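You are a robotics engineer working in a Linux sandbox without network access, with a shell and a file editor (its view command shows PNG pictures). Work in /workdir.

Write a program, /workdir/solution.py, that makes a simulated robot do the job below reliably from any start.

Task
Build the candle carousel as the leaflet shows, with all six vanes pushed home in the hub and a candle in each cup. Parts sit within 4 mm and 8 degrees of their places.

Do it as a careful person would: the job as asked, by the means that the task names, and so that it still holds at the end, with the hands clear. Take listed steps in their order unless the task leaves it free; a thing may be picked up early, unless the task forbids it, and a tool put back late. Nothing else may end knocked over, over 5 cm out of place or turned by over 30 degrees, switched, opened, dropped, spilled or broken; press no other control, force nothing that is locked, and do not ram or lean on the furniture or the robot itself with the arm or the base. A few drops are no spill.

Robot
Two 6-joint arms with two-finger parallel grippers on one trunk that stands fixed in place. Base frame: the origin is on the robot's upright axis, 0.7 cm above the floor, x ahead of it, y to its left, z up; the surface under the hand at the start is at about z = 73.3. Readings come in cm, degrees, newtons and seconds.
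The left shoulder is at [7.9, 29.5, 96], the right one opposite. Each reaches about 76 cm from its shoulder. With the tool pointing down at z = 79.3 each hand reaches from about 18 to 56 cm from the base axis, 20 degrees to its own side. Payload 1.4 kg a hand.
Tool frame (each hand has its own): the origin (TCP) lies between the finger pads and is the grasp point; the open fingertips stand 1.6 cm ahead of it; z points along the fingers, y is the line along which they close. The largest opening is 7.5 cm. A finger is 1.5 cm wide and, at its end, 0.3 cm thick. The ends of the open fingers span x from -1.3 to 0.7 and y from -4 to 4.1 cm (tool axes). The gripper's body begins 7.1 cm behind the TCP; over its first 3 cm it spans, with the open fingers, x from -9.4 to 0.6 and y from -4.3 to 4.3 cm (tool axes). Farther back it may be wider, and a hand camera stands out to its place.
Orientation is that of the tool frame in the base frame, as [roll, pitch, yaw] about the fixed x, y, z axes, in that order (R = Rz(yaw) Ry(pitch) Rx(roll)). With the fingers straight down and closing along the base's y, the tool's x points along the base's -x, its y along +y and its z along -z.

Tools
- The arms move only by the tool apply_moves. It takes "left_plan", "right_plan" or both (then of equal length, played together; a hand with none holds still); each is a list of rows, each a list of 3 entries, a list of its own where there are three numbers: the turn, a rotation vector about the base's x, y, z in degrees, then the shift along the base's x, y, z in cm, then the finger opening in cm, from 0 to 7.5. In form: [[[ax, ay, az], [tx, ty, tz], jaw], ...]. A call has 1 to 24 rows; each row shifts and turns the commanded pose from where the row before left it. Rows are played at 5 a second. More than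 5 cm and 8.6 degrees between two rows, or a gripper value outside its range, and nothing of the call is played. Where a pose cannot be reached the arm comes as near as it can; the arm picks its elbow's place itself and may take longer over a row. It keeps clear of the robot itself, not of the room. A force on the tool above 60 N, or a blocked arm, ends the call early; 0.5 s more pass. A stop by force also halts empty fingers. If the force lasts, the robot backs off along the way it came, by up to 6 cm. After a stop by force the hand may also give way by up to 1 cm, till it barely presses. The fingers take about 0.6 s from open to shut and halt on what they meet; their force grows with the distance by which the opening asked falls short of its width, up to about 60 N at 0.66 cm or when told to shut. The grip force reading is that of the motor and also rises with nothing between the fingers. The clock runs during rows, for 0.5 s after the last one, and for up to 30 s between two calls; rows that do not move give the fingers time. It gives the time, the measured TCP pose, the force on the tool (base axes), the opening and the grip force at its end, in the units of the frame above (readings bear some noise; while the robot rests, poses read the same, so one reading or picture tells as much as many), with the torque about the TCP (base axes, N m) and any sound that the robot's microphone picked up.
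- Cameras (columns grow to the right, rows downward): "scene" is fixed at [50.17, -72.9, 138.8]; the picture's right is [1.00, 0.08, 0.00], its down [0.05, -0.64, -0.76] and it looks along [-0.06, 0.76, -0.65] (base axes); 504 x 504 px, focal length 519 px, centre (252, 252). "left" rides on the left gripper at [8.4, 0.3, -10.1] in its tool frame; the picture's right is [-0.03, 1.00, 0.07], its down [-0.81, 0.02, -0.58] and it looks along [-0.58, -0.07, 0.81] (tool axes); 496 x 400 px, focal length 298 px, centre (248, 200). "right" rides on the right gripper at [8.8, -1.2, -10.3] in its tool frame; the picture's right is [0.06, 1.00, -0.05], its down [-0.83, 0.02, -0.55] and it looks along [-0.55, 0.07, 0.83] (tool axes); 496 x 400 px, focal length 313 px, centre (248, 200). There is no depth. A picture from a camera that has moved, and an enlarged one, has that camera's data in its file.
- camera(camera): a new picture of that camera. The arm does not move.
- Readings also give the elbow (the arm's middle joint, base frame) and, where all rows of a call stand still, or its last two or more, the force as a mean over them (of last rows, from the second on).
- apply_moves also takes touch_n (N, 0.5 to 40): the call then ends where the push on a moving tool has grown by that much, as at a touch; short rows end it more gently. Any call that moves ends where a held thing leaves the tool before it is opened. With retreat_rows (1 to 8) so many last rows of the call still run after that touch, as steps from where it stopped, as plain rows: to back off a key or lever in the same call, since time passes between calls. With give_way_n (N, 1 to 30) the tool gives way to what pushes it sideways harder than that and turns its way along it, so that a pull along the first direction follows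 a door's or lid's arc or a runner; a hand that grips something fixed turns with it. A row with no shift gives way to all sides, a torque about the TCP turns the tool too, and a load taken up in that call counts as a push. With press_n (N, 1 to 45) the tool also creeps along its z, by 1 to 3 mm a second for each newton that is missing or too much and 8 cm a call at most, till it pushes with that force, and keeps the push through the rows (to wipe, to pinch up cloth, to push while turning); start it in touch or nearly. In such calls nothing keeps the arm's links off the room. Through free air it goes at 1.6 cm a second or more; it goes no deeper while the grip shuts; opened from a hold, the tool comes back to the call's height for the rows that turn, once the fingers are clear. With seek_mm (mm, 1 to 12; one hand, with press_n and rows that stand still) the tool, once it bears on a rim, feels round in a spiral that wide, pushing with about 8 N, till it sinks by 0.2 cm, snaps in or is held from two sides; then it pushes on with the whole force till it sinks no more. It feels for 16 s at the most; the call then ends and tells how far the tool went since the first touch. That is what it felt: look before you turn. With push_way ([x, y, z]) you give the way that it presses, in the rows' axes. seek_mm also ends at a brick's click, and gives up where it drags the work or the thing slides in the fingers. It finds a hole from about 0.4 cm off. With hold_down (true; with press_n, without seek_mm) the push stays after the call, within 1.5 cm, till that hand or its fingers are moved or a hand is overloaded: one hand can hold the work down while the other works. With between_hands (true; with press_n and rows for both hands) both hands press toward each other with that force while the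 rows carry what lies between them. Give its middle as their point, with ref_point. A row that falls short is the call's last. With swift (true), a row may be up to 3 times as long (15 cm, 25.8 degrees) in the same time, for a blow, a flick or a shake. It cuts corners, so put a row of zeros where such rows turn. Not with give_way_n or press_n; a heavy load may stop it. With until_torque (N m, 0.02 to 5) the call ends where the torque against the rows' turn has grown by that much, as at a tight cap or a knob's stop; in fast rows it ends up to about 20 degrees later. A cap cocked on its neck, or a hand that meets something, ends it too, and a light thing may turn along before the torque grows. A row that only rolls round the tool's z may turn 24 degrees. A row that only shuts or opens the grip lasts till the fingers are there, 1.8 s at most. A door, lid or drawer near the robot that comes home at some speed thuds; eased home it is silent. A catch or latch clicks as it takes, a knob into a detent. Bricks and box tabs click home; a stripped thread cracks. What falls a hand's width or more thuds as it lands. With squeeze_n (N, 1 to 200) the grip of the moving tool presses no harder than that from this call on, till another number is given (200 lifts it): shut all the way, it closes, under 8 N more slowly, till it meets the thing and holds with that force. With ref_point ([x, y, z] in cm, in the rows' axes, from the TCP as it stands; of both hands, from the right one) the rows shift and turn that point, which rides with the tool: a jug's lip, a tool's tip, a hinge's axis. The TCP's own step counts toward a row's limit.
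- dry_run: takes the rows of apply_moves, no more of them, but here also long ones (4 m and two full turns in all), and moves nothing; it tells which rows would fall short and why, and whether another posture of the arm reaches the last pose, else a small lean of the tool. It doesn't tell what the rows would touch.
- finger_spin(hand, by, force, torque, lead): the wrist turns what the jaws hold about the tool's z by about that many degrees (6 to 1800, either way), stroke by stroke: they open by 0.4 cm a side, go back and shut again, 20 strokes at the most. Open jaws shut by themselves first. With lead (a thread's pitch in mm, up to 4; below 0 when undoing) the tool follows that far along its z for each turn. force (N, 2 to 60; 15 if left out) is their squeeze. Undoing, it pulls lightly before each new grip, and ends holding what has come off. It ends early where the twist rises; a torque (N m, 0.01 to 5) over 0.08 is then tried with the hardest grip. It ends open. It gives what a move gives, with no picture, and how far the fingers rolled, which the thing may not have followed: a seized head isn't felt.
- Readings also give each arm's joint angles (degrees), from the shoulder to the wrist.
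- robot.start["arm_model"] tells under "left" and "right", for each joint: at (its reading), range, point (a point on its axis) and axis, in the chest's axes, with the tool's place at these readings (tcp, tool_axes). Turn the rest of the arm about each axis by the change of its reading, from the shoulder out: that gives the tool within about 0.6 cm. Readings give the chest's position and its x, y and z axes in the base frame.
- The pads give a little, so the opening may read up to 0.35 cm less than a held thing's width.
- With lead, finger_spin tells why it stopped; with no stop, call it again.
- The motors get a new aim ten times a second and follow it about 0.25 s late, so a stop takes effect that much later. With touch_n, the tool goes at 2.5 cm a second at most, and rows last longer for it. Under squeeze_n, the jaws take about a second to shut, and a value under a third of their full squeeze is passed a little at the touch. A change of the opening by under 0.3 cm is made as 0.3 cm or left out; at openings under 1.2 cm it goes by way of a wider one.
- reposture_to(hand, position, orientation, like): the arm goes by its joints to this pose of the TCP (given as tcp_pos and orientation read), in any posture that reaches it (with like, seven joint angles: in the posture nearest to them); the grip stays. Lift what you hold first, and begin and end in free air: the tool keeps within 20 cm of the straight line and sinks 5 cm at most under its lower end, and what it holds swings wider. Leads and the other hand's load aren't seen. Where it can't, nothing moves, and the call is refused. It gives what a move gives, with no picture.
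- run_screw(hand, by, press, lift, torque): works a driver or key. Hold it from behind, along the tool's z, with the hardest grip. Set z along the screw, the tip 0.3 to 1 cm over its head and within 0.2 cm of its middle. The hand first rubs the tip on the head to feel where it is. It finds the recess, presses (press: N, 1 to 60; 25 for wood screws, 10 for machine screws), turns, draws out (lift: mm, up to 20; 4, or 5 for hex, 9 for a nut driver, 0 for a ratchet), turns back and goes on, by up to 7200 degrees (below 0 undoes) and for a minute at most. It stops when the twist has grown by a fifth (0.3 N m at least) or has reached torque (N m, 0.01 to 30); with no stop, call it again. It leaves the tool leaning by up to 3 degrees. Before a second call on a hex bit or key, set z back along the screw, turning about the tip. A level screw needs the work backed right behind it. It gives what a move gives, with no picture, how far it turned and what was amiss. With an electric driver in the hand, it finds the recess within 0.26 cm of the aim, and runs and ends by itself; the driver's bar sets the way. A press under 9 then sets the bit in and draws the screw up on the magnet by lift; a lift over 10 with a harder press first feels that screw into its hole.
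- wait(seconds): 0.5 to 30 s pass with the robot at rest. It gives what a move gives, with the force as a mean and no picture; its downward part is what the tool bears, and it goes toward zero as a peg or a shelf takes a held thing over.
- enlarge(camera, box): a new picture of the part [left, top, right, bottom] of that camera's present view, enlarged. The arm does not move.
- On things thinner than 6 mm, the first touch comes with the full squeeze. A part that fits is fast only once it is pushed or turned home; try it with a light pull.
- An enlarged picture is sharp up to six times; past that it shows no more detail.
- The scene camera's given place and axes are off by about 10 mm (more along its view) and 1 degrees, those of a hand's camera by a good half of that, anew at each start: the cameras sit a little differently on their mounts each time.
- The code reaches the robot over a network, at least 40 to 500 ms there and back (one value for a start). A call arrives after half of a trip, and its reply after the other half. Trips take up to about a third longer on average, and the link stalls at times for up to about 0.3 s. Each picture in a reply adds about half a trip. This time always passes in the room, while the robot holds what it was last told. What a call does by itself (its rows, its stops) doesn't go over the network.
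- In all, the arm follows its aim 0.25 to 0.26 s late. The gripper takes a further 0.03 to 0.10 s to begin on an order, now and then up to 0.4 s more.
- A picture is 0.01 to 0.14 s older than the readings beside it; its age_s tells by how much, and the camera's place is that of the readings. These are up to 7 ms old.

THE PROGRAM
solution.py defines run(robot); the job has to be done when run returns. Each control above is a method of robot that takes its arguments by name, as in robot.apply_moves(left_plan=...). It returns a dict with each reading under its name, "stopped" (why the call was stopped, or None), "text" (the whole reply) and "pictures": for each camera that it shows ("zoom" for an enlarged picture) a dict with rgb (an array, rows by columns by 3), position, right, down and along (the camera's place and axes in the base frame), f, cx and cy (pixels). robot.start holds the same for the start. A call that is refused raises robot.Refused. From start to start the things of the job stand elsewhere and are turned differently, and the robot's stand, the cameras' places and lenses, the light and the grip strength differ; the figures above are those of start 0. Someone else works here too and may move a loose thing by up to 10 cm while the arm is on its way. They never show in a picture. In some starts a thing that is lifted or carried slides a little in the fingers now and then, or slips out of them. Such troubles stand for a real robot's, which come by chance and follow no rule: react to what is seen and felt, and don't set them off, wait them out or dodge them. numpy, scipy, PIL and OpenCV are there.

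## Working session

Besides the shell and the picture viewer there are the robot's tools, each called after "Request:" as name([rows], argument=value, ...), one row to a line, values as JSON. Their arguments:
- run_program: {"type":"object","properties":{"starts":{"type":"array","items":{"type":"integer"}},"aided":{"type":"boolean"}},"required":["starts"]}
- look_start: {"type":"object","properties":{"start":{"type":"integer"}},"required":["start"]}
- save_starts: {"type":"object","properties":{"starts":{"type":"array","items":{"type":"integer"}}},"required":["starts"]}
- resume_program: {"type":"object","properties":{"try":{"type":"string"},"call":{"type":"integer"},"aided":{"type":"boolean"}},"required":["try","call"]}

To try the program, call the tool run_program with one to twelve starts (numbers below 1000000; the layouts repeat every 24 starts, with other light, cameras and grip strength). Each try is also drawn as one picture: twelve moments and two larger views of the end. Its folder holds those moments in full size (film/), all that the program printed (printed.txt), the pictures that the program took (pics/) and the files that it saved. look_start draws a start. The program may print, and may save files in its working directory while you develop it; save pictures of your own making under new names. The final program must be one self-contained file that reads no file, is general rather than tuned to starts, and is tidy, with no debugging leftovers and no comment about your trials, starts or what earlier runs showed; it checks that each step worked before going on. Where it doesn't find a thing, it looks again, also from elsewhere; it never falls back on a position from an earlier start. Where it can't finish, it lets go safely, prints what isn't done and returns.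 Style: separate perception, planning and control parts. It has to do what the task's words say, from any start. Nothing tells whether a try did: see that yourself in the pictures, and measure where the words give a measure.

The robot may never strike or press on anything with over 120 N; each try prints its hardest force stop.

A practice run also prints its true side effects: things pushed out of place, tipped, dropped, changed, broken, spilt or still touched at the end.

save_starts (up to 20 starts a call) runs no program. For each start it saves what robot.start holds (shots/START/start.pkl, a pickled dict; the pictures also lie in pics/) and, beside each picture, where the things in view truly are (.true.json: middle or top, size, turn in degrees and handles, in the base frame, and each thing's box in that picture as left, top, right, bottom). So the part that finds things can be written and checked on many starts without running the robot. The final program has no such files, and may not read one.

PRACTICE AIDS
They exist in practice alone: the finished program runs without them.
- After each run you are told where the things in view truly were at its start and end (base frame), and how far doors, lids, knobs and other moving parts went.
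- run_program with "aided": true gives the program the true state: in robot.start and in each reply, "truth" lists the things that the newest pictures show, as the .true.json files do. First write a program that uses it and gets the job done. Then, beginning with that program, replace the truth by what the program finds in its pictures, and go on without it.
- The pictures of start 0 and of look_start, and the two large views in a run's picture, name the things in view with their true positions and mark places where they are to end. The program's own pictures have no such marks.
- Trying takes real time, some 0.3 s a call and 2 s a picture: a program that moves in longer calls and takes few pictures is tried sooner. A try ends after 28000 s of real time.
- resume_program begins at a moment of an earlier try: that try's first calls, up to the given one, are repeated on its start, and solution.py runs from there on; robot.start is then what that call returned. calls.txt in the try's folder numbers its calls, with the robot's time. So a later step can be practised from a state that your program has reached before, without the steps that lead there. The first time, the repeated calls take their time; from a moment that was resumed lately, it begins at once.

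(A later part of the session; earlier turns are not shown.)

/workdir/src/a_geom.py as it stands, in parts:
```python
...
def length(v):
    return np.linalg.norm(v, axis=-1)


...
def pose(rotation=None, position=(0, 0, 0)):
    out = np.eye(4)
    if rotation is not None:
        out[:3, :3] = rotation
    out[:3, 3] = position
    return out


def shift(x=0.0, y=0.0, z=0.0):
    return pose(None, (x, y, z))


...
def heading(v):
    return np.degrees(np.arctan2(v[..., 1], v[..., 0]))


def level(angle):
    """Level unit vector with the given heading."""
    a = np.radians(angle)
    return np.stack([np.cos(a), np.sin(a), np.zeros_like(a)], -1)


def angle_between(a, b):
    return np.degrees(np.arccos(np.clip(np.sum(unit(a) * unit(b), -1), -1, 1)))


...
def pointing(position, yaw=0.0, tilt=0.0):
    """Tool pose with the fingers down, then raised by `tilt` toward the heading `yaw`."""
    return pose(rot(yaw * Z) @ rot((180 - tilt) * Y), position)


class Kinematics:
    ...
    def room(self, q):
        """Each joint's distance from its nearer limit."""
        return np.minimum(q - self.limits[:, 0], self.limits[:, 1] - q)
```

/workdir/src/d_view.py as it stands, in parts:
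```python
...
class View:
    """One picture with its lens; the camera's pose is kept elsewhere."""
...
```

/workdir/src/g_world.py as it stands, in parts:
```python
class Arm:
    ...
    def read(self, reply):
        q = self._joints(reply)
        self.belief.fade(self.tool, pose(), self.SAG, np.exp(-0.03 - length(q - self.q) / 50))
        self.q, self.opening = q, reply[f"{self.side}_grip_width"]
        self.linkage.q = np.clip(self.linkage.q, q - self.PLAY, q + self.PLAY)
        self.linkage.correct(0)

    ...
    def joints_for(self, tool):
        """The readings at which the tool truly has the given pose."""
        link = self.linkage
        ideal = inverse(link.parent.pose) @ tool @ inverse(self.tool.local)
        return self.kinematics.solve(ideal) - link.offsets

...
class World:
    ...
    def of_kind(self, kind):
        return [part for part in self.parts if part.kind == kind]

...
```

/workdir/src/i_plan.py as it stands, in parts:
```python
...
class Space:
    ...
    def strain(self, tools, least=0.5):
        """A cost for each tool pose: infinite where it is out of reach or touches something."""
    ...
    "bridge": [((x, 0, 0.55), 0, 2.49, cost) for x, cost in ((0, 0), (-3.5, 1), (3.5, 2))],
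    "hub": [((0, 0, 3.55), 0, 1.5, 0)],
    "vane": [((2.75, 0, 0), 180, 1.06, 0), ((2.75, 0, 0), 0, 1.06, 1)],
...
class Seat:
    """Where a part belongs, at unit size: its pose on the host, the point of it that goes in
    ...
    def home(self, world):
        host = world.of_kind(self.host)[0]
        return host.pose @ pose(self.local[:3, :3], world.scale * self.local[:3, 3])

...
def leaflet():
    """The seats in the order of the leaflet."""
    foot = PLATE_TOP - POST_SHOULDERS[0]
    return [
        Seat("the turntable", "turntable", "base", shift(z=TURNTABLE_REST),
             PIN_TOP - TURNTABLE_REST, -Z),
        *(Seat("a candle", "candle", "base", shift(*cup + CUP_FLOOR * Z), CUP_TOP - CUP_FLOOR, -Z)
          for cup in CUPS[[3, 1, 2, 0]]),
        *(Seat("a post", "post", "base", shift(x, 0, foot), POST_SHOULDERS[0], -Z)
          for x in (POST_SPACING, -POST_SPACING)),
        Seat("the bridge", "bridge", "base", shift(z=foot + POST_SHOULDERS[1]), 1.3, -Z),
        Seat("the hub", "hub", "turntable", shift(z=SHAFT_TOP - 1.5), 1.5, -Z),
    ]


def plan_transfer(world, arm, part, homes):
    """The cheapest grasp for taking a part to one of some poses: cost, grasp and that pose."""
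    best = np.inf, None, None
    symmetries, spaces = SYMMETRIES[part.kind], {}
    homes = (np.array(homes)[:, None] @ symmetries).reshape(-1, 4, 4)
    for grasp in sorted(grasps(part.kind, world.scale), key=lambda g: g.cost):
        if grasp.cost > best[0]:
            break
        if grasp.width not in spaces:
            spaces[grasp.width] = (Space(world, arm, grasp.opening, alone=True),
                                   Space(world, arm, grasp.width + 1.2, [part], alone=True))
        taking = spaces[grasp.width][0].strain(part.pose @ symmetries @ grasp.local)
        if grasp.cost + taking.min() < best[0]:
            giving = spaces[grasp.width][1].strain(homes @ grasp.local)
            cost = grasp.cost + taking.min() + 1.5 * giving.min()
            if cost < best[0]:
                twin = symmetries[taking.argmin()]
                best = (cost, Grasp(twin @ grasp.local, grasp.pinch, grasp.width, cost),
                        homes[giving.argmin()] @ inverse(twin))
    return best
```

```bash
cd /workdir && cat src/j_drive.py src/k_job.py tools/dev.py tools/mk.sh /tmp/exp.py tools/common.py
```

```text
# ----------------------------------------------------------------------------------------
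# Control: the joints are springs with friction, so all commands are worked out per joint.
# ----------------------------------------------------------------------------------------

STIFFNESS = np.radians([8000, 8000, 8000, 1000, 1000, 700])  # N cm for each degree
FRICTION = np.array([0.25, 1.15, 0.85, 0.85, 0.6, 0.55])  # degrees by which a joint trails
FINEST = np.array([0.25, 0.25, 0.25, 0.07, 0.07, 0.15])  # the least step worth trying


class Servo:
    """Commands one arm and keeps track of how far its joints trail the command."""

    def __init__(self, robot, world, arm):
        self.robot, self.world, self.arm = robot, world, arm
        self.sent = arm.kinematics.forward(arm.q)
        self.jaw = 7.5
        self.lead = np.array([-FRICTION, FRICTION])  # going down, going up
        self.heard = ""

    @property
    def slack(self):
        """The lead at which the joints push neither way."""
        return self.lead.mean(0)

    def lead_for(self, direction):
        return self.slack + direction * (self.lead[1] - self.lead[0]) / 2

    def rows(self, commands):
        low, high = self.arm.kinematics.limits.T
        rows = []
        for q in np.clip(commands, low + (0.5, 0.5, 8, 0.5, 0.5, 0.5), high - 0.5):
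            step = gap(self.sent, self.arm.kinematics.forward(q))
            step /= max(1, length(step[:3]) / 4.9, length(step[3:]) / 8.5)
            self.sent = nudge(self.sent, step)
            rows.append([step[3:].tolist(), step[:3].tolist(), float(self.jaw)])
        return {f"{self.arm.side}_plan": rows}

    def play(self, commands, **options):
        for first in range(0, len(commands), 24):
            reply = self.robot.apply_moves(**self.rows(commands[first:first + 24]), **options)
            for arm in self.world.arms:
                arm.read(reply)
            self.heard += reply["text"]
            if reply["stopped"]:
                self.sent = self.arm.kinematics.forward(self.arm.q)
                raise Trouble(f"the {self.arm.side} arm was stopped: {reply['stopped']}")

    def grip(self, opening, **options):
        self.jaw = opening
        self.play([self.arm.q + self.slack] * 4, **options)

    def glide(self, postures, pace=3.0):
        """Move through free air by way of the postures, at most `pace` cm in a row."""
        path = [self.arm.q]
        for q in postures:
            change = q - path[-1]
            count = max(travel(change) / pace, length([change[1:4].sum(), *change[[0, 4, 5]]]) / 6)
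            share = (1 - np.cos(np.linspace(0, np.pi, int(1.4 * count) + 2)[1:])) / 2
            path += list(path[-1] + np.outer(share, change))
        path = np.array(path + path[-1:] * 2)
        trailing, commands = path[0], []
        for q in path[1:]:
            trailing = np.clip(trailing, q - 0.1, q + 0.1)
            commands.append(q + self.lead_for((q - trailing) / 0.1))
        self.play(commands + [path[-1] + self.slack])
        for joint in np.flatnonzero(np.abs(change) > 1.2):
            self.lead[int(change[joint] > 0), joint] += 0.3 * np.clip((q - self.arm.q)[joint], -2, 2)

    def straight(self, tool, pace=1.0):
        """Move the tool to a nearby pose."""
        self.glide([self.arm.joints_for(tool)], pace)

    def jacobian(self, point):
        return self.arm.kinematics.jacobian(self.arm.q + self.arm.linkage.offsets, point)

    def steer(self, goal, point, weights, tries=10):
        """Tap the joints along until the weighted error of a point of the tool is under one."""
        boost = np.ones(6)
        for _ in range(tries):
            error = weights @ gap(self.arm.tool.pose @ shift(*point), goal @ shift(*point))
            if length(error) < 1:
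                return True
            slopes, used = weights @ self.jacobian(point), np.ones(6)
            for _ in range(3):
                a = slopes * used
                change = np.linalg.solve(a.T @ a + np.diag((4 * FINEST)**2), a.T @ error)
                used = np.abs(change) > FINEST
            if not used.any():
                return True
            before, way = self.arm.q, np.sign(change) * used
            tap = before + 1.5 * change * used + self.lead_for(1.15 * boost * way)
            self.play([tap, tap, before + change * used + self.slack])
            share = (self.arm.q - before)[used] / change[used]
            boost[used] *= 1 + 0.15 * np.clip(1 - share, -1.5, 1)
        return False

    def push(self, tool, point, force, shake=0.0, rows=8):
        """Aim at a pose and bear on it with a force, shaking the joints to overcome friction."""
        load = self.jacobian(point)[:3].T @ force * 180 / np.pi / STIFFNESS
        start = self.arm.kinematics.solve(self.sent)
        end = self.arm.joints_for(tool) + load + self.slack
        k = np.arange(1, rows + 1)[:, None]
        wobble = np.sin(np.radians(90 * k + np.array([45, 45, 225, 135, 45, 135]))) * 2**0.5
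        ramp = np.minimum(k / (0.6 * rows), 1)
        self.play([*(start + (end - start) * ramp + shake * FRICTION * wobble), end])


# ----------------------------------------------------------------------------------------
# The job.
# ----------------------------------------------------------------------------------------

class Job:
    def __init__(self, robot):
        self.world = World(robot.start)
        self.belief = self.world.belief
        self.eyes = Eyes(robot, self.world)
        self.servos = {arm: Servo(robot, self.world, arm) for arm in self.world.arms}
        self.seats = leaflet()

    def go(self, arm, q, opening=None):
        servo = self.servos[arm]
        route = Space(self.world, arm, max(opening or 0, arm.opening)).route(q)
        servo.jaw = opening or servo.jaw
        servo.glide(route)

    def parked(self, arm):
        side = np.sign(arm.kinematics.shoulder[1])
        return arm.kinematics.solve(pointing((26, 55 * side, 106), 50 * side, 25))

    def wake(self):
        """Raise and park the arms, and find how the cameras sit on the hands."""
        for arm, servo in self.servos.items():
            parked = self.parked(arm)
            views = []
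            for q, opening in (([arm.q[0], *parked[1:]], 2), ((parked + [arm.q[0], *parked[1:]]) / 2, 4.5),
                               (parked, 7.5)):
                servo.jaw = opening
                servo.glide([np.array(q)])
                views.append((self.eyes.snap(arm.camera), arm.opening))
            self.eyes.locate_camera(arm, views)

    def survey(self):
        world = self.world
        self.eyes.discover(self.eyes.panorama(), world.overview)
        self.eyes.look(world.overview, world.base)
        for arm in world.arms:
            for aside, elevation, distance in ((0, 50, 48), (30, 60, 38), (-30, 60, 38), (0, 65, 28)):
                self.go(arm, viewpoint(world, arm, world.middle(world.base), aside, elevation, distance))
                view = self.eyes.snap(arm.camera)
                for part in world.parts:
                    self.eyes.match(view, arm.camera, part)
            self.watch(arm, world.middle(world.base))

    def watch(self, arm, point):
        side = np.sign(arm.kinematics.shoulder[1])
        self.go(arm, viewpoint(self.world, arm, point, -35 * side, 30, 42), 7.5)

    def take(self, arm, part, grasp):
        world, servo = self.world, self.servos[arm]
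        self.go(arm, arm.joints_for(shift(z=5) @ part.pose @ grasp.local), grasp.opening)
        self.belief.loosen(part, (0.3, 0.3, 0.05, 0.5, 0.5, 3))
        for height in (1.5, 0):
            if not self.eyes.look(arm.camera, part)[0]:
                raise Trouble(f"the {part.kind} is not where it was")
            goal = shift(z=height) @ part.pose @ grasp.local
            servo.straight(goal)
        servo.steer(goal, grasp.pinch, np.diag([6, 6, 6, 0.3, 0.3, 0.3]))
        self.eyes.look(arm.camera, part)
        servo.steer(part.pose @ grasp.local, grasp.pinch, np.diag([6, 6, 6, 0.3, 0.3, 0.3]))
        servo.grip(0, squeeze_n=40)
        if not -0.5 < arm.opening - grasp.width < 0.3:
            raise Trouble(f"the fingers did not close on the {part.kind}")
        self.belief.attach(part, arm.tool)
        self.belief.loosen(part, (0.1, 0.2, 0.1, 3, 2, 3), grasp.pinch)
        servo.straight(shift(z=3.5) @ arm.tool.pose)
        if not self.eyes.look(arm.camera, part)[0]:
            raise Trouble(f"the {part.kind} is not in the hand")

    def observe(self, arm, *parts):
        for camera in (arm.camera, self.world.other(arm).camera):
            self.eyes.look(camera, *parts, margin=0.7)

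    def jostled(self, part, grasp, amount=1.0):
        self.belief.loosen(part, amount * np.array((0.2, 0.03, 0.2, 1, 2, 1)), grasp.pinch)
        self.belief.loosen(self.world.base, amount * np.array((0.2, 0.2, 0, 0, 0, 1)))

    def enter(self, arm, part, grasp, mouth, way, guides, twist=0.2):
        """Bring the held part's origin to the pose `mouth()` and a little way through it."""
        servo = self.servos[arm]

        def goal(back):
            return shift(*-back * way) @ mouth() @ inverse(part.local)

        def short():
            return (mouth() - part.pose)[:3, 3] @ way

        turning = 0.2 * np.eye(3) + twist * np.outer(way, way)
        for _ in range(4):
            servo.straight(goal(0.8))
            servo.steer(goal(0.7), part.local[:3, 3], np.diag([3, 3, 3, 1, 1, 0.5]))
            for back in (0.25, -0.4):
                self.observe(arm, *guides, part)
                arcs = servo.jacobian(part.local[:3, 3])[:3].T
                joint = np.abs(unit(arcs[:3]) @ way).argmax()
                across = np.eye(3) - np.outer(arcs[joint], way) / (arcs[joint] @ way)
                servo.steer(goal(0), part.local[:3, 3], block_diag(18 * across, turning))
                step = max(short() - back, 0) / (arcs[joint] @ way)
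                servo.glide([arm.q + step * np.eye(6)[joint]], 0.4)
                self.report(f"at {back}", part, mouth())
            if short() > -0.25:
                servo.push(goal(-0.4), part.local[:3, 3], 1.5 * way, 1.5)
                self.jostled(part, grasp)
                self.observe(arm, *guides, part)
                self.report("shaken", part, mouth())
            if short() < -0.25:
                return
        raise Trouble(f"the {part.kind} does not go in")

    def insert(self, arm, part, grasp, seat, home):
        world, servo = self.world, self.servos[arm]
        host = world.of_kind(seat.host)[0]
        way, depth = home[:3, :3] @ seat.way, world.scale * seat.depth

        def place(back=0.0):
            return shift(*-back * way) @ seat.nearest(world, home)

        def left():
            return (seat.home(world) - part.pose)[:3, 3] @ way

        def on_shaft():
            return pose(place()[:3, :3], world.points(world.of_kind("turntable")[0], SHAFT_TOP * Z))

        def on_posts():
            a, b = (world.points(post, POST_TOP * Z) for post in world.of_kind("post"))
            return pose(rot(wrap(heading(b - a) - heading(place()[:3, 0]), 180) * Z) @ place()[:3, :3],
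                        (a + b) / 2)

        mouths = [(lambda: place(depth), [host], 0)]
        if part.kind == "bridge":
            mouths = [(on_shaft, world.of_kind("turntable") + world.of_kind("post"), 0.5),
                      (on_posts, world.of_kind("post"), 2)]
        self.go(arm, arm.joints_for(shift(*-2.5 * way) @ mouths[0][0]() @ inverse(part.local)))
        self.jostled(part, grasp, 0.5)
        self.observe(arm, *mouths[0][1], part)
        for mouth, guides, twist in mouths:
            self.enter(arm, part, grasp, mouth, way, guides, twist)
        for force in (2, 6, 14):
            servo.push(place() @ inverse(part.local), part.local[:3, 3], force * way, 1.5)
            self.report(f"pushed {force}", part, place())
            self.jostled(part, grasp)
            self.observe(arm, host, part)
            self.report("seen", part, place())
        servo.push(arm.tool.pose, grasp.pinch, 0 * way, rows=3)
        self.belief.attach(part, host)
        servo.grip(grasp.width + 1.4)
        servo.straight(shift(z=5) @ arm.tool.pose, 1.5)
        self.belief.loosen(part, (0.1, 0.1, 0.3, 1, 1, 3))
        self.belief.loosen(world.base, (0.1, 0.1, 0, 0, 0, 0.5))
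        self.observe(arm, host, part)
        self.report("released", part, place())
        seat.part = part

    def report(self, what, part, seat):
        pass

    def fit(self, seat):
        world = self.world
        loose = [p for p in world.of_kind(seat.kind) if all(p is not s.part for s in self.seats)]
        plans = [(*plan_transfer(world, arm, part, [seat.home(world)]), arm, part)
                 for part in loose for arm in world.arms]
        cost, grasp, home, arm, part = min(plans, key=lambda plan: plan[0])
        if grasp is None:
            raise Trouble(f"no way to grasp {seat.name}")
        self.watch(world.other(arm), home[:3, 3])
        self.take(arm, part, grasp)
        self.insert(arm, part, grasp, seat, home)


# dev harness: exec'd after the sources inside module 'sol'
import pickle, time, os, sys, traceback
np.set_printoptions(precision=2,suppress=True,linewidth=220)
exec(open('/workdir/tools/draw.py').read())
LOG=open('log.txt','w',buffering=1); T0=time.time(); os.makedirs('o',exist_ok=True); os.makedirs('ck',exist_ok=True)
class G: n=0; truth=None; last=None; view=None; job=None; wait=0; saved=0
def log(*a): print('%d %ds'%(G.n,time.time()-T0),*a,file=LOG)
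class Proxy:
    def __init__(s,r): s.__dict__['r']=r
    def __reduce__(s): return (getproxy,())
    def __getattr__(s,k):
        v=getattr(s.r,k)
        if k in('start','Refused'): return v
        def f(**kw):
            t=time.time(); r=v(**kw); G.n+=1; G.wait+=time.time()-t
            if r.get('truth'): G.truth=r['truth']
            if k=='apply_moves':
                G.last=r
                extra=[l for l in r['text'].split('\n') if l and not l.startswith(('time','left_','right_','chest','left joints','right joints'))]
                if extra or r['stopped']: log('  TEXT',r['stopped'],extra)
            return r
        return f
def getproxy(): return G.proxy
def hook(cls,name):
    def deco(f):
        old=getattr(cls,name) if isinstance(cls,type) else cls[name]
        new=lambda *a,**k: f(old,*a,**k)
        setattr(cls,name,new) if isinstance(cls,type) else cls.__setitem__(name,new)
    return deco
def flush():
    if G.view: cv2.imwrite('o/%04d_%s.jpg'%tuple(G.view[:2]),G.view[3],[1,88]); G.view=None
@hook(Matcher,'best')
def _(old,s,*a,**k):
    G.fit=old(s,*a,**k); G.prior=s.relative; return G.fit
@hook(Eyes,'match')
def _(old,s,view,cam,part,*a,**k):
    r=old(s,view,cam,part,*a,**k); f=G.fit
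    if not G.view or G.view[2] is not view: flush(); G.view=[G.n,cam.kind,view,np.ascontiguousarray(view.rgb[:,:,::-1])]
    draw(s,view,cam,[part],(0,255,0) if r else (255,0,255),G.view[3])
    if f: log('    see',cam.kind,part.kind,r,'q%.2f n%d s%.0f'%(f.quality,f.support,f.surprise),gap(G.prior,f.relative))
    return r
@hook(Eyes,'discover')
def _(old,s,view,cam,*a,**k):
    pickle.dump((s.world,dict(rgb=view.rgb,f=view.f,cx=view.centre[0]+.5,cy=view.centre[1]+.5),cam,a,k),open('ck/disc%04d.pkl'%G.n,'wb'))
    r=old(s,view,cam,*a,**k); log('discover',cam.kind,len(s.world.parts),'missing',[k for k in LOOKS for _ in range(LOOKS[k].count-len(s.world.of_kind(k)))]); return r
@hook(Eyes,'locate_camera')
def _(old,s,arm,views):
    m=arm.camera.local; r=old(s,arm,views); log('mount',arm.side,gap(m,arm.camera.local),'q%.2f'%G.fit.quality); return r
@hook(Servo,'steer')
def _(old,s,goal,point,w,*a,**k):
    e=lambda: gap(s.arm.tool.pose@shift(*point),goal@shift(*point)); e0=e(); n=G.n; r=old(s,goal,point,w,*a,**k)
    log('   steer',G.n-n,r,'%.1f->%.1f'%(length(w@e0),length(w@e())),e()); return r
@hook(Servo,'glide')
def _(old,s,qs,*a,**k):
    r=old(s,qs,*a,**k); log('   glide',s.arm.side,len(qs),s.arm.tool.pose[:3,3],'q',s.arm.q.round(),'err',qs[-1]-s.arm.q); return r
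@hook(Servo,'grip')
def _(old,s,o,**k):
    r=old(s,o,**k); log('   grip',round(o,2),s.arm.opening,G.last[s.arm.side+'_grasp_force']); return r
@hook(Job,'take')
def _(old,s,arm,part,g,*a,**k):
    T=part.pose@g.local; log(' TAKE',arm.side,part.kind,s.world.middle(part),'cost %.1f'%g.cost,'tilt %.0f'%angle_between(T[:3,2],-Z),'yaw %.0f'%(heading(T[:3,1])-90),g.pinch); return old(s,arm,part,g,*a,**k)
def report(s,what,part,h):
    log('  *',part.kind,what,gap(h,part.pose),'base',s.world.base.local[:2,3],'F',G.last['left_ft_force'],G.last['right_ft_force'])
Job.report=report
def checkpoint(job,tag,extra=None):
    for e in job.eyes.lenses.values(): e.__dict__.pop('halved',None)
    lenses=job.eyes.lenses; job.eyes.lenses={k:dict(rgb=v.rgb,f=v.f,cx=v.centre[0]+.5,cy=v.centre[1]+.5) for k,v in lenses.items()}
    pickle.dump((job,extra),open('ck/%04d.pkl'%G.n,'wb')); job.eyes.lenses=lenses; log('CHECKPOINT',tag,'scale %.4f'%job.world.scale)
def truth_check(job):
    out=[]
    for p in job.world.parts:
        c=[np.array(x['centre'])-job.world.middle(p) for x in G.truth or [] if kind_of(x['name'])==p.kind]
        if c: out.append('%s%s'%(p.kind[:2],min(c,key=length).round(1)))
    log('truth-est',' '.join(out))
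def begin(robot,resume=None):
    G.proxy=Proxy(robot)
    if resume:
        G.job,extra=pickle.load(open('/workdir/runs/%s/ck/%04d.pkl'%resume,'rb')); G.n=resume[1]
        G.job.eyes.lenses={k:View(v) for k,v in G.job.eyes.lenses.items()}; G.extra=extra
        G.last={'left_ft_force':0,'right_ft_force':0}
    else: G.job=Job(G.proxy)
    return G.job
def devrun(robot):
    try: experiment(robot)
    except Exception: log(traceback.format_exc()); print(traceback.format_exc()[-300:])
    flush(); log('END cpu %.0f wait %.0f'%(time.process_time(),G.wait))
#!/bin/bash
# usage: mk.sh watchdog_seconds experiment.py  -> dev solution.py
cd /workdir; mkdir -p build; f=build/sol_$(date +%H%M%S).py
cat src/*.py tools/dev.py $2 > $f; python -m py_compile $f || exit 1
(echo "WATCH=$1"; cat tools/watchdog.py; cat <<F
import os,sys,types
os.environ['OMP_NUM_THREADS']=os.environ['OPENBLAS_NUM_THREADS']='1'
m=types.ModuleType('sol'); sys.modules['sol']=m
exec(compile(open('/workdir/$f').read(),'/workdir/$f','exec'),m.__dict__)
run=m.devrun
F
) > solution.py
def experiment(robot):
    j=begin(robot); j.wake(); j.survey()
    for s in [j.seats[0]]+j.seats[5:]:
        checkpoint(j,s.name); j.fit(s)
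    checkpoint(j,'end')
import glob,sys,pickle,json,time
for _f in sorted(glob.glob('/workdir/src/*.py')): exec(compile(open(_f).read(),_f,'exec'))
sys.path.insert(0,'/workdir/tools'); from mont import mont
np.set_printoptions(precision=2,suppress=True,linewidth=200)
exec(open('/workdir/tools/draw.py').read())
```

```bash
cd /workdir && awk '/CHECKPOINT the bridge/{f=1} f' runs/015_start7/log.txt | cut -c1-210 | head -50; echo; awk '/CHECKPOINT the bridge/{f=1} f' runs/015_start5/log.txt | cut -c1-210 | head -70
```

```text
181 382s CHECKPOINT the bridge scale 1.0036
182 384s    glide right 1 [ 37.98  -9.22 107.79] q [ 26.   9.  76.  66.  22. -31.] err [-0.13  0.25  0.09 -0.14 -0.11  0.2 ]
182 384s  TAKE left bridge [36.38 41.07 75.7 ] cost 7.0 tilt 15 yaw 90 [0.03 0.   1.49]
184 389s    glide left 3 [36.57 40.83 82.01] q [ 20.  15. 124.  29.  12. -71.] err [ 0.03 -0.01 -0.03  0.73  0.13 -0.04]
185 390s     see left bridge True q1.00 n163 s3 [-0.05  0.17  0.23  0.01  0.55  1.11]
186 392s    glide left 1 [36.26 40.84 78.74] q [ 20.  21. 126.  23.  12. -71.] err [ 0.04  0.54 -0.65  0.29  0.38  0.09]
187 392s     see left bridge True q0.98 n190 s2 [ 0.02 -0.03  0.1   0.01  0.34  0.48]
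188 393s    glide left 1 [36.54 41.1  77.28] q [ 20.  24. 126.  20.  13. -71.] err [-0.13  0.42 -0.3   0.57  0.13  0.07]
190 396s    steer 2 True 1.9->0.2 [ 0.    0.   -0.02  0.24  0.31 -0.21]
191 397s     see left bridge True q0.97 n194 s3 [-0.06  0.07  0.04 -0.05  0.29  0.37]
191 397s    steer 0 True 0.6->0.6 [ 0.07  0.06  0.02  0.3   0.75 -0.22]
192 402s    grip 0 2.46 33.8
193 405s    glide left 1 [35.96 40.83 80.46] q [ 21.  18. 124.  28.  13. -71.] err [-0.04  0.12 -0.3  -0.14 -0.    0.01]
194 406s     see left bridge True q0.97 n166 s1 [ 0.19 -0.01 -0.05  0.3   0.81  0.95]
196 423s    glide left 3 [52.28 10.67 85.67] q [-22.  68.  24.  83. -15.  60.] err [  0.23   2.33 -39.21  33.57   0.13   0.37]
197 424s     see left turntable True q0.66 n186 s22 [-0.12  0.35 -0.4   0.48  0.26  0.14]
197 424s     see left post True q0.94 n26 s13 [-0.05  0.07  0.   -0.22 -3.4   3.61]
197 424s     see left bridge False q0.28 n161 s6 [ 0.02  0.18 -0.04  0.53 -0.86  0.32]
198 426s     see right turntable True q0.71 n311 s22 [ 0.88 -0.31 -0.26 -0.28  0.43  0.45]
198 426s     see right post True q0.96 n132 s4 [ 0.04 -0.02  0.02 -0.17  0.43 -0.38]
198 426s     see right post True q0.94 n160 s29 [-0.04  0.07  0.14  0.03  0.1  -1.06]
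198 426s     see right bridge False q0.63 n140 s89 [ 0.09 -0.48  0.05 -6.58 -1.51  5.22]
199 436s    glide left 1 [52.88 10.52 86.69] q [-22.  67.  22.  84. -14.  60.] err [ -0.09  -0.41 -26.94  26.44   0.03   0.27]
209 454s    steer 10 False 36.4->19.0 [-4.51  1.76 -0.42  4.86 11.14 -0.71]
210 455s     see left turntable False q0.44 n176 s56 [-0.62 -0.05 -0.29 -0.07  0.54  0.24]
210 455s     see left post True q0.57 n176 s8 [-0.37  0.12 -0.11  0.1  -0.52 -0.45]
210 455s     see left bridge False q0.29 n164 s8 [ 0.01  0.19 -0.09  0.31 -0.87  0.62]
211 456s     see right turntable False q0.44 n334 s18 [ 0.49 -0.19 -0.1   0.1   0.21  0.11]
211 456s     see right post True q0.95 n170 s7 [ 0.35 -0.13 -0.04 -0.    0.05  0.15]
211 456s     see right post True q0.96 n171 s6 [ 0.03  0.06 -0.01  0.23  0.21  0.15]
211 456s     see right bridge False q0.18 n202 s1 [-0.03 -0.1   0.   -0.57  0.01 -0.06]
221 472s    steer 10 False 90.8->83.7 [-4.3   1.77  0.07  4.46  9.61 -0.45]
222 474s    glide left 1 [54.37  9.69 99.01] q [-22.  55.  18.  83. -15.  60.] err [ 0.  -1.4  6.   0.2  0.  -0.1]
222 474s   * bridge at 0.25 [  5.76  -2.38   1.72  -6.29 -14.04   0.31] base [ 0.01 -0.39] F [-1.5, 1.3, 0.0] [-1.9, -0.6, -2.0]
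223 474s     see left turntable False q0.32 n177 s10 [-0.03  0.16 -0.04 -0.01 -0.07  0.56]
223 475s     see left post True q0.86 n175 s16 [ 0.39  0.21  0.17  0.65  2.21 -1.04]
223 475s     see left bridge False q0.34 n156 s18 [ 0.02  0.22 -0.19 -2.92 -0.58  0.61]
224 476s     see right turntable False q0.47 n333 s24 [ 0.4  -0.14 -0.1   0.18  0.03 -0.32]
224 476s     see right post True q0.96 n170 s3 [ 0.18 -0.09 -0.03  0.02  0.14 -0.03]
224 476s     see right post True q0.96 n172 s3 [ 0.01  0.05  0.    0.14  0.48 -0.03]
224 476s     see right bridge False q0.18 n206 s6 [-0.08 -0.32  0.02 -0.18 -0.5  -0.55]
234 502s    steer 10 False 108.8->8.8 [-0.63  0.25  5.93 -0.61 -2.16 -0.25]
235 506s    glide left 1 [49.83 11.58 91.29] q [-22.  54.  36.  83. -15.  60.] err [ 0.   0.  -0.5  0.4  0.   0. ]
235 506s   * bridge at -0.4 [ 0.63 -0.25 -6.14  0.65  2.25  0.25] base [ 0.02 -0.39] F [5.0, -2.3, 0.8] [-1.2, -1.1, -1.9]
236 513s    glide left 1 [49.09 12.   93.79] q [-22.  48.  42.  82. -15.  60.] err [ 0.12 -0.45  0.39 -0.17 -0.14 -0.07]
236 513s    steer 0 True 0.5->0.5 [-0.05  0.03  0.13 -0.23 -0.19  0.12]
237 514s     see left bridge False q0.24 n157 s8 [ 0.02  0.18 -0.03  1.07 -0.94  0.48]
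238 516s     see right post True q0.94 n156 s6 [ 0.29 -0.04 -0.03  0.01 -0.09 -0.02]
238 516s     see right post False q0.24 n158 s20 [ 0.16 -0.05  0.08 -0.02 -0.94  0.31]
238 516s     see right bridge False q0.23 n189 s2 [-0.02  0.09  0.03 -0.99 -0.44  0.61]

189 419s CHECKPOINT the bridge scale 1.0257
190 423s    glide left 1 [ 31.48  20.12 109.25] q [-11. -10.  90.  77. -24.  42.] err [ 0.23  1.08 -0.23  0.39 -0.11  0.27]
190 423s  TAKE right bridge [30.22  4.56 75.77] cost 6.1 tilt 20 yaw -267 [0.03 0.   1.49]
191 427s    glide right 2 [30.48  3.99 82.39] q [ 56.  31.  99.  29.  10. -36.] err [ 0.16  0.09  0.29 -0.29 -0.12  0.16]
192 427s     see right bridge True q0.99 n169 s2 [ 0.25  0.23  0.19 -0.01  0.12  0.27]
193 429s    glide right 1 [30.08  4.16 78.78] q [ 56.  35. 102.  22.  10. -36.] err [ 0.07  0.29 -0.51  0.37  0.06 -0.05]
194 429s     see right bridge True q0.97 n193 s5 [ 0.1   0.11 -0.07 -0.06  0.03  0.03]
195 432s    glide right 1 [30.04  4.06 77.24] q [ 56.  37. 103.  21.  10. -36.] err [ 0.14 -0.15  0.03 -0.54  0.12  0.02]
200 445s    steer 5 True 2.0->0.3 [ 0.01 -0.02 -0.02 -0.33 -0.54  0.08]
201 445s     see right bridge True q0.91 n207 s1 [-0.04 -0.03 -0.04 -0.08 -0.08  0.16]
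201 445s    steer 0 True 0.5->0.5 [ 0.05 -0.05 -0.03 -0.31 -0.44 -0.01]
202 448s    grip 0 2.51 33.3
203 452s    glide right 1 [29.63  3.96 80.12] q [ 56.  33. 101.  27.  11. -36.] err [-0.06 -0.68 -0.32 -0.22  0.    0.09]
204 452s     see right bridge True q0.90 n179 s0 [ 0.05 -0.    0.   -0.09  0.02  0.23]
206 467s    glide right 3 [46.7   2.35 93.2 ] q [ 38.  61.  20.  82.  18. -54.] err [ -0.31   5.37 -30.13  26.1   -2.49  -0.49]
207 468s     see right turntable False q0.11 n125 s3 [ 0.25 -0.13 -0.19  0.15  0.05 -0.16]
207 468s     see right post False q0.08 n35 s3 [ 0.39 -0.06 -0.06  0.01  0.31 -0.14]
207 468s     see right bridge False q0.13 n179 s1 [-0.01  0.03 -0.08  0.09 -0.25  0.02]
208 470s     see left turntable False q0.59 n339 s62 [-0.41  1.49  0.84 -1.32 -0.85 -1.15]
208 470s     see left post True q0.85 n167 s31 [-0.46  1.03  0.65 -0.45  3.8  -0.82]
208 470s     see left post False q0.30 n173 s9 [-0.31  0.02 -0.    0.36  1.66 -0.4 ]
208 470s     see left bridge False q0.12 n180 s3 [ 0.12 -0.21 -0.13  0.32 -0.29  0.51]
209 479s    glide right 1 [46.82  0.89 97.79] q [ 37.  54.  24.  82.  16. -54.] err [ 0.01  0.3  -4.81  9.69  0.12  0.21]
219 497s    steer 10 False 11.6->7.0 [-1.42 -1.09  1.12 -1.59  2.5   0.39]
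220 498s     see right turntable False q0.17 n55 s5 [ 0.44  0.06  0.1  -0.21  0.18  0.16]
220 498s     see right bridge False q0.11 n171 s2 [-0.   -0.02 -0.   -0.47  0.75 -0.19]
221 499s     see left turntable True q0.86 n335 s47 [-0.11  0.36  0.54 -0.33 -2.7   1.23]
221 499s     see left post True q0.93 n161 s24 [ 0.22 -0.15  0.15  0.17  1.3  -0.42]
221 499s     see left post True q0.85 n173 s61 [-0.23  0.22 -0.03  1.05  0.96  0.52]
221 499s     see left bridge False q0.26 n241 s17 [-0.74 -0.28  0.1  -0.97 -0.19  0.44]
231 519s    steer 10 False 36.5->38.1 [-1.7  -1.25  0.33 -0.75  3.45  0.09]
232 521s    glide right 1 [46.2   0.1  98.07] q [ 38.  51.  28.  82.  14. -54.] err [ 0.  -0.1  0.1  0.5  0.1  0.1]
232 521s   * bridge at 0.25 [ 1.92  1.37 -0.28  1.   -3.98 -0.03] base [ 0.49 -0.23] F [-2.0, -0.6, -0.3] [-6.1, -5.2, -4.2]
233 521s     see right turntable None q0.96 n13 s66 [-1.18 -0.78 -0.7   0.81 -0.24 -0.85]
233 522s     see right bridge False q0.14 n184 s4 [-0.    0.15  0.01 -0.62  0.57 -0.23]
234 522s     see left turntable True q0.87 n327 s15 [-0.05  0.13  0.22 -0.1  -0.88  0.2 ]
234 522s     see left post True q0.93 n159 s2 [ 0.03 -0.04  0.05 -0.05  0.14 -0.03]
234 523s     see left post True q0.86 n173 s28 [-0.05  0.08  0.04 -0.2  -2.87  1.69]
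234 523s     see left bridge False q0.22 n200 s4 [-0.02 -0.34 -0.02  0.11  0.18 -0.34]
244 549s    steer 10 False 43.0->38.5 [-1.71 -1.28  0.32 -0.51  3.62  0.02]
245 552s    glide right 1 [46.79  0.47 98.09] q [ 37.  52.  25.  82.  14. -54.] err [ 0.  -1.5  2.8  0.4  0.1  0.2]
245 552s   * bridge at -0.4 [ 2.51  1.82 -0.24  1.41 -5.06  0.12] base [ 0.6 -0.2] F [-1.3, -0.5, -0.9] [-4.8, -3.9, -4.0]
247 559s     see right turntable False q0.39 n42 s15 [-0.51 -0.42 -0.57  0.16 -1.52  1.22]
247 559s     see right bridge False q0.11 n174 s2 [ 0.03  0.08  0.04 -1.24  0.8  -0.28]
248 560s     see left turntable True q0.60 n308 s7 [-0.06  0.15  0.39 -0.04 -1.28  0.5 ]
248 560s     see left post True q0.91 n158 s8 [ 0.11 -0.07  0.09  0.35  1.38 -0.54]
248 560s     see left post False q0.18 n174 s21 [-0.19 -0.02  0.04  0.26  0.82 -0.39]
248 561s     see left bridge False q0.20 n158 s11 [ 0.56  0.43 -0.31  0.27 -1.62 -0.44]
248 561s   * bridge shaken [ 0.12  0.82 -1.37 -0.27  0.28  0.76] base [ 0.99 -0.08] F [-0.9, -0.5, -1.1] [-2.1, -0.4, -2.6]
249 570s    glide right 1 [44.97 -0.29 96.05] q [ 37.  42.  50.  70.  17. -55.] err [-0.66  1.14  0.41  2.5  -0.98 -0.13]
255 592s    steer 6 True 7.5->0.8 [ 0.15 -0.17 -0.11 -0.08  0.28 -0.17]
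256 593s     see right bridge False q0.20 n155 s9 [ 0.02 -0.61 -0.05  1.97 -0.7   0.17]
257 595s     see left post False q0.51 n172 s60 [-0.99  0.29 -0.07 -0.29 -1.17 -0.03]
257 595s     see left post False q0.07 n161 s8 [-0.31  0.11  0.08 -0.03  0.09 -0.15]
257 595s     see left bridge False q0.15 n217 s8 [-0.16 -0.73 -0.06 -0.78 -1.03 -0.04]
267 624s    steer 10 False 4.3->2.5 [ 0.06 -0.05 -1.32  0.36  0.84 -0.13]
268 629s    glide right 1 [44.43 -1.55 94.99] q [ 37.  43.  49.  73.  15. -55.] err [-0.1   0.55  0.4  -0.2   0.    0.  ]
268 629s   * bridge at 0.25 [-0.09  0.13  0.95 -0.65 -0.44  0.23] base [ 0.99 -0.08] F [-1.6, 0.6, -1.4] [-1.8, -2.3, 0.9]
269 630s     see right bridge False q0.19 n159 s9 [ 0.02 -0.59  0.16  1.59 -0.45  0.21]
270 631s     see left post False q0.51 n174 s36 [-1.04  0.48  0.06 -0.35 -0.38 -0.38]
270 631s     see left post False q0.06 n165 s5 [-0.36  0.13  0.08 -0.11 -0.23 -0.16]
270 632s     see left bridge False q0.20 n224 s16 [-0.76 -0.42  0.2  -3.72  0.28 -2.51]
280 656s    steer 10 False 3.1->3.5 [-0.05 -0.25 -1.81  0.4   1.12 -0.29]
281 663s    glide right 1 [44.62 -1.11 94.33] q [ 37.  46.  46.  74.  15. -55.] err [-0.2   0.28  1.   -0.1  -0.2   0.  ]
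281 663s   * bridge at -0.4 [ 0.07  0.56  0.28 -1.18  0.29  0.54] base [ 0.99 -0.08] F [-0.8, 0.3, -0.2] [0.1, 1.9, 3.2]
283 672s     see right bridge False q0.16 n172 s2 [-0.01  0.27 -0.03  1.95  0.18  0.45]
284 673s     see left post False q0.52 n144 s31 [-1.54  0.7   0.2  -0.65 -1.81  0.22]
284 673s     see left post False q0.08 n131 s7 [ 0.75 -0.17 -0.1  -0.08 -0.73  0.54]
284 673s     see left bridge False q0.19 n210 s9 [-0.18 -0.89 -0.15 -3.58  0.63 -0.82]
284 673s   * bridge shaken [-0.61  0.49 -0.94 -0.37  0.92  1.02] base [ 0.99 -0.08] F [-1.2, -0.3, -1.2] [-3.3, -0.8, -1.5]
```

```bash
cd /workdir && ls runs/015_start7/o | tail -40 | tr '\n' ' '; cat tools/draw.py; cat tools/watchdog.py
```

```text
0172_left.jpg 0173_right.jpg 0175_left.jpg 0176_right.jpg 0180_left.jpg 0181_right.jpg 0185_left.jpg 0187_left.jpg 0191_left.jpg 0194_left.jpg 0197_left.jpg 0198_right.jpg 0210_left.jpg 0211_right.jpg 0223_left.jpg 0224_right.jpg 0237_left.jpg 0238_right.jpg 0240_left.jpg 0241_right.jpg 0244_left.jpg 0245_right.jpg 0248_left.jpg 0249_right.jpg 0251_left.jpg 0252_right.jpg 0259_left.jpg 0260_right.jpg 0263_left.jpg 0264_right.jpg 0273_left.jpg 0274_right.jpg 0287_left.jpg 0288_right.jpg 0297_left.jpg 0298_right.jpg 0306_left.jpg 0307_right.jpg 0312_left.jpg 0313_right.jpg def draw(eyes,view,camera,parts=None,colour=(0,255,0),im=None):
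    w=eyes.world
    if im is None: im=np.ascontiguousarray(view.rgb[:,:,::-1])
    for p in (w.parts if parts is None else parts):
        sh,sc=(SHAPES[p.kind],w.scale) if p.kind!='tool' else (hand_shape([a for a in w.arms if a.tool is p][0].opening),1)
        m=Matcher(view,sh,inverse(camera.pose)@p.pose,sc,np.eye(7),eyes.cover(camera,p) if p.kind!='tool' else None)
        o=m.visible(np.zeros(7),250)
        if len(o[0]):
            for u,v in np.round(m.trace(np.zeros(7),o)[0]).astype(int): im[v,u]=colour
    return im
def kind_of(name): return name.split()[-1]
import os as _os, threading as _th, time as _time, faulthandler as _fh
def _watch(limit):
    _time.sleep(limit); _fh.dump_traceback(open('watchdog.txt','w')); _os._exit(3)
_th.Thread(target=_watch,args=(WATCH,),daemon=True).start()
```

```bash
cd /workdir
cat >> tools/common.py <<'E'

import types
_m=types.ModuleType('sol'); _m.__dict__.update(globals()); _m.getproxy=lambda: None; sys.modules['sol']=_m
def load(run,call=None):
    f='/workdir/runs/%s/ck/%04d.pkl'%(run,call) if call is not None else sorted(glob.glob('/workdir/runs/%s/ck/0*.pkl'%run))[0]
    j=pickle.load(open(f,'rb'))[0]; j.eyes.lenses={k:View(v) for k,v in j.eyes.lenses.items()}; return j
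E
cat tools/tab.py; cat > /tmp/t.py <<'E'
exec(open('/workdir/tools/common.py').read())
j=load('015_start7',181); w=j.world
k=w.arms[0].kinematics; print(k.limits, k.shoulder,k.offset,k.upper,k.fore,k.link,k.bend,k.wrist_in_tool)
print(w.base.pose)
for s in range(24):
    t=json.load(open(glob.glob(f'/workdir/shots/{s}/pics/*scene*.true.json')[0]))
    t=t if isinstance(t,list) else t.get('things',t)
    b=[x for x in t if x['name'].endswith('base')][0]; br=[x for x in t if x['name'].endswith('bridge')][0]
    if s==0: print(b)
    c=np.array(b['centre'])
    print(s,c,b.get('turn'), 'L r%.0f b%.0f'%(length((c-k.shoulder)[:2]),heading(c-k.shoulder)),'R r%.0f b%.0f'%(length((c-k.shoulder*(1,-1,1))[:2]),heading(c-k.shoulder*(1,-1,1))),'bridge',br['centre'],br.get('turn'))
E
timeout 100 python /tmp/t.py
```

```text
import json,glob,pickle,sys
for s in map(int,sys.argv[1:]):
    th={}
    for f in glob.glob(f'shots/{s}/pics/*.true.json'):
        for t in json.load(open(f))['things']:
            th[(t['name'],tuple(t['centre']))]=t
    d=pickle.load(open(f'shots/{s}/start.pkl','rb'))
    p=d['pictures']
    print('==',s,'cam',p['scene']['position'].round(0),p['scene']['f'],p['left']['f'],p['right']['f'])
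    out={}
    for (n,c),t in th.items():
        n=n.split()[-1]
        out.setdefault(n+str(max(t['size'])),[]).append('%.0f,%.0f'%c[:2]+(' y%d'%t['yaw'] if n in('vane','bridge','board') else '')+(' t%d'%t['tilt'] if t['tilt'] else '')+(' z%.1f'%t['foot_top_z'][0] if n=='hub' else ''))
    print('  '+' | '.join(k+' '+'; '.join(v) for k,v in out.items()))
[[-110.    110.  ]
 [ -88.    118.  ]
 [  13.78  175.  ]
 [ -88.     88.  ]
 [ -88.     88.  ]
 [-118.    118.  ]] [ 6.   30.01 95.98] 2.0040370000000003 26.396732752369186 25.22805779286229 7.401479669156117 13.77819894301581 [ -4.4   -0.   -16.64]
[[ 0.07  1.    0.   49.25]
 [-1.    0.07 -0.   11.61]
 [-0.   -0.    1.   75.03]
 [ 0.    0.    0.    1.  ]]Traceback (most recent call last):
  File "/tmp/t.py", line 8, in <module>
    b=[x for x in t if x['name'].endswith('base')][0]; br=[x for x in t if x['name'].endswith('bridge')][0]
      ~~~~~~~~~~~~~~~~~~~~~~~~~~~~~~~~~~~~~~~~~~~~^^^
IndexError: list index out of range
```

```bash
cd /workdir && cat > /tmp/t.py <<'E'
exec(open('/workdir/tools/common.py').read())
sh=np.array([6,30,96.])
for s in range(24):
    t=[x for f in glob.glob(f'/workdir/shots/{s}/pics/*.true.json') for x in json.load(open(f))['things']]
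    if s==0: print({x['name'] for x in t}); print([x for x in t if 'board' in x['name']][0])
    b=[x for x in t if 'board' in x['name']][0]; br=[x for x in t if x['name'].endswith('bridge')][0]
    ba=[x for x in t if 'base' in x['name'] or 'plate' in x['name']]
    c=np.array(ba[0]['centre'] if ba else b['centre'])
    print(s,bool(ba),c,b.get('yaw'), 'L r%.0f b%.0f'%(length((c-sh)[:2]),heading(c-sh)),'R r%.0f b%.0f'%(length((c-sh*(1,-1,1))[:2]),heading(c-sh*(1,-1,1))),'bridge',br['centre'],br.get('yaw'),br['tilt'])
E
timeout 100 python /tmp/t.py
```

```text
{'carousel project board', 'carousel post', 'carousel bridge', 'carousel turntable', 'carousel candle', 'vane hub', 'carousel vane'}
{'name': 'carousel project board', 'centre': [47.4, 6.7, 74.5], 'size': [77.8, 28.7, 2.4], 'yaw': -85.0, 'tilt': 0, 'foot_top_z': [73.3, 75.7], 'box': [182, 150, 390, 426]}
0 False [47.4  6.7 74.5] -85.0 L r48 b-29 R r55 b42 bridge [28.6, 27.5, 73.8] 99.0 0Traceback (most recent call last):
  File "/tmp/t.py", line 6, in <module>
    b=[x for x in t if 'board' in x['name']][0]; br=[x for x in t if x['name'].endswith('bridge')][0]
      ~~~~~~~~~~~~~~~~~~~~~~~~~~~~~~~~~~~~~~^^^
IndexError: list index out of range
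```

```bash
cd /workdir && python - <<'E'
import re
p='src/i_plan.py'; s=open(p).read()
s=s.replace('def plan_transfer(world, arm, part, homes):','def plan_transfer(world, arm, part, homes, approach):')
s=s.replace("giving = spaces[grasp.width][1].strain(homes @ grasp.local)","giving = np.maximum(*(spaces[grasp.width][1].strain(start @ homes @ grasp.local)\n                                  for start in (pose(), shift(*approach))))")
s=s.replace('Seat("the bridge", "bridge", "base", shift(z=foot + POST_SHOULDERS[1]), 1.3, -Z)','Seat("the bridge", "bridge", "base", shift(z=foot + POST_SHOULDERS[1]), 5.5, -Z)')
open(p,'w').write(s)
p='src/k_job.py'; s=open(p).read()
s=s.replace("plan_transfer(world, arm, part, [seat.home(world)])","plan_transfer(world, arm, part, [seat.home(world)], (seat.depth + 1) * Z)")
s=s.replace("shift(*-2.5 * way) @ mouths","shift(*-1.5 * way) @ mouths")
open(p,'w').write(s)
E
cat > /tmp/t.py <<'E'
exec(open('/workdir/tools/common.py').read())
for run,call in (('015_start7',181),('015_start5',189),('015_start8',178)):
    j=load(run,call); w=j.world
    print(run,w.base.pose[:3,3],heading(w.base.pose[:3,0]))
    for seat in j.seats[-2:]:
        part=w.of_kind(seat.kind)[0]
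        for arm in w.arms:
            c,g,h=plan_transfer(w,arm,part,[seat.home(w)],(seat.depth+1)*Z)
            print(' ',seat.kind,arm.side,round(c,1),*(() if g is None else (g.pinch,angle_between(g.local[:3,2],-Z).round(),arm.joints_for(part.pose@g.local).round(),arm.joints_for(shift(z=seat.depth+1)@h@g.local).round())))
E
timeout 300 python /tmp/t.py
```

```text
015_start7 [49.25 11.61 75.03] -85.87750377020691
  bridge left 7.7 [0.03 0.   1.49] 15.0 [ 20.  23. 128.  18.  12. -71.] [-22.  46.  45.  79. -14.  60.]
  bridge right inf
  hub left inf
  hub right inf
015_start5 [44.52 -0.38 75.11] -86.96600776554446
  bridge left 6.7 [0.03 0.   1.49] 30.0 [-39.  26. 127.  10. -20.  45.] [-33.  43.  53.  70. -23.  52.]
  bridge right 6.3 [0.03 0.   1.49] 20.0 [ 56.  37. 103.  20.  10. -36.] [ 38.  45.  46.  74.  15. -54.]
  hub left inf
  hub right inf
015_start8 [50.72  0.92 75.09] -85.65057090044627
  bridge left inf
  bridge right inf
  hub left inf
  hub right inf
```

```bash
cd /workdir && python - <<'E'
p='src/i_plan.py'; s=open(p).read()
s=s.replace('"hub": [((0, 0, 3.55), 0, 1.5, 0)]','"hub": [((0, 0, 3.83), 0, 1.56, 0)]')
open(p,'w').write(s)
E
sed -i 's/for seat in j.seats\[-2:\]/for seat in leaflet()[-2:]/' /tmp/t.py; timeout 300 python /tmp/t.py
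cat > /tmp/t2.py <<'E'
exec(open('/workdir/tools/common.py').read())
j=load('015_start7',181); w=j.world
for a in w.arms: a.linkage.offsets*=0
print('room (deg) for the bridge over the shaft; rows: base pos; cols tilt 10..60; pinch x offset -3.5 toward arm')
for pos in ((44,0),(44,14),(48,0),(48,7),(48,14),(52,0),(52,7),(52,14),(54,4)):
  for yaw in (-95,-85):
    out=[]
    for arm,sg in zip(w.arms,(0,180)):
        for off in (0,3.5):
            r=[]
            for tilt in range(10,61,10):
                T=pointing(np.array([*pos,75.1+20.7+0.5+0.55])-off*level(yaw+sg),yaw+sg,tilt)@shift(0,0,-1.3)
                r.append(int(arm.room(arm.joints_for(T))))
            out.append(' '.join('%3d'%v for v in r))
    print(pos,yaw,' | '.join(out))
E
timeout 100 python /tmp/t2.py
```

```text
015_start7 [49.25 11.61 75.03] -85.87750377020691
  bridge left 11.2 [0.03 0.   1.49] 10.0 [ 33.  33. 115.  32. -11. -59.] [ -14.   40.   50.   84.  -10. -111.]
  bridge right inf
  hub left 3.6 [-0.15  0.    1.03] 25.0 [ -3.  17. 130.   8.  12. -28.] [-23.  32.  55.  65.  -2.   1.]
  hub right 5.3 [-0.15  0.    1.03] 55.0 [59. 73. 45.  5.  3.  0.] [42. 35. 65. 24.  3.  0.]
015_start5 [44.52 -0.38 75.11] -86.96600776554446
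  bridge left 7.2 [0.03 0.   1.49] 35.0 [-37.  25. 131.   4. -24.  46.] [-31.  41.  48.  74. -27.  52.]
  bridge right 6.8 [0.03 0.   1.49] 30.0 [ 53.  33. 113.   6.  17. -37.] [ 34.  39.  47.  73.  24. -55.]
  hub left 3.7 [-0.15  0.    1.03] 30.0 [-19.  13. 138.   4.  -8.  19.] [-37.  36.  49.  69.  -0.   3.]
  hub right 3.6 [-0.15  0.    1.03] 25.0 [61. 58. 58. 35. -3.  3.] [39. 36. 46. 70.  1. -6.]
015_start8 [50.72  0.92 75.09] -85.65057090044627
  bridge left inf
  bridge right inf
  hub left 4.3 [-0.15  0.    1.03] 40.0 [-20.  20. 134. -10. -11.  12.] [-32.  36.  56.  51.  -4.   2.]
  hub right 4.1 [-0.15  0.    1.03] 35.0 [52. 50. 78. 14.  2. -0.] [36. 38. 49. 55. -3.  6.]
room (deg) for the bridge over the shaft; rows: base pos; cols tilt 10..60; pinch x offset -3.5 toward arm
(44, 0) -95 -31  -3  13  20  26  31 | -21   3  13  22  27  30 | -36   0  15  23  29  35 | -20   8  20  26  31  35
(44, 0) -85 -31   3  17  25  31  35 |  -9  10  21  28  33  33 | -36 -15  10  18  24  29 | -24   0  12  20  25  29
(44, 14) -95   4   8  11  14  15  15 |   5   7   9   9   8   5 | -78 -64 -47 -17  15  25 | -68 -53 -31   9  21  29
(44, 14) -85   5  13  19  25  31  29 |   7  12  17  21  24  27 | -78 -67 -52 -33   6  18 | -70 -58 -42 -18  13  22
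(48, 0) -95 -50 -37 -18   9  17  23 | -41 -27   0  12  18  23 | -53 -38  -8  14  22  29 | -42 -24   8  18  24  30
(48, 0) -85 -50 -33   4  16  24  30 | -38 -14  12  20  26  32 | -53 -42 -27   4  14  20 | -45 -34 -16   8  15  20
(48, 7) -95 -28  -8   5  13  19  24 | -22  -2   4  10  14  17 | -71 -58 -40  -6  16  25 | -61 -47 -26  10  20  27
(48, 7) -85 -27   0  14  21  27  32 | -10   5  15  23  28  30 | -71 -60 -48 -31   5  16 | -63 -53 -40 -20   9  18
(48, 14) -95  -5   0   4   7   9   8 |  -3   0   2   3   2  -1 | -88 -75 -61 -42  -1  17 | -79 -66 -50 -27  11  22
(48, 14) -85  -3   5  13  20  26  29 |   0   6  12  16  20  23 | -88 -78 -66 -52 -33   6 | -80 -70 -58 -44 -21  11
(52, 0) -95 -64 -55 -44 -31   0  12 | -57 -49 -39 -25   3  12 | -67 -56 -41 -19  11  20 | -59 -47 -31   3  15  22
(52, 0) -85 -64 -52 -36   0  15  23 | -55 -42 -23   9  18  25 | -67 -59 -49 -38 -21   7 | -61 -53 -44 -34 -18   6
(52, 7) -95 -48 -40 -29 -12   7  13 | -42 -34 -24 -13   1   6 | -82 -71 -58 -41  -7  15 | -74 -62 -48 -29   8  19
(52, 7) -85 -48 -35 -13  11  18  24 | -39 -24   3  14  20  24 | -82 -73 -63 -52 -37 -10 | -76 -67 -58 -46 -32   1
(52, 14) -95 -33 -27 -21  -6  -2  -1 | -30 -27 -22 -12 -11 -14 | -97 -86 -73 -59 -40   2 | -89 -77 -64 -48 -25  12
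(52, 14) -85 -33 -20   2  12  19  23 | -26  -6   2   9  14  18 | -97 -88 -78 -67 -53 -36 | -90 -82 -72 -61 -47 -28
(54, 4) -95 -63 -55 -47 -36 -23   4 | -57 -50 -43 -34 -22   0 | -82 -71 -59 -44 -20  12 | -74 -63 -51 -34   2  16
(54, 4) -85 -63 -52 -38 -15  11  19 | -55 -44 -29   3  14  20 | -82 -74 -65 -55 -43 -26 | -76 -68 -60 -51 -40 -24
```

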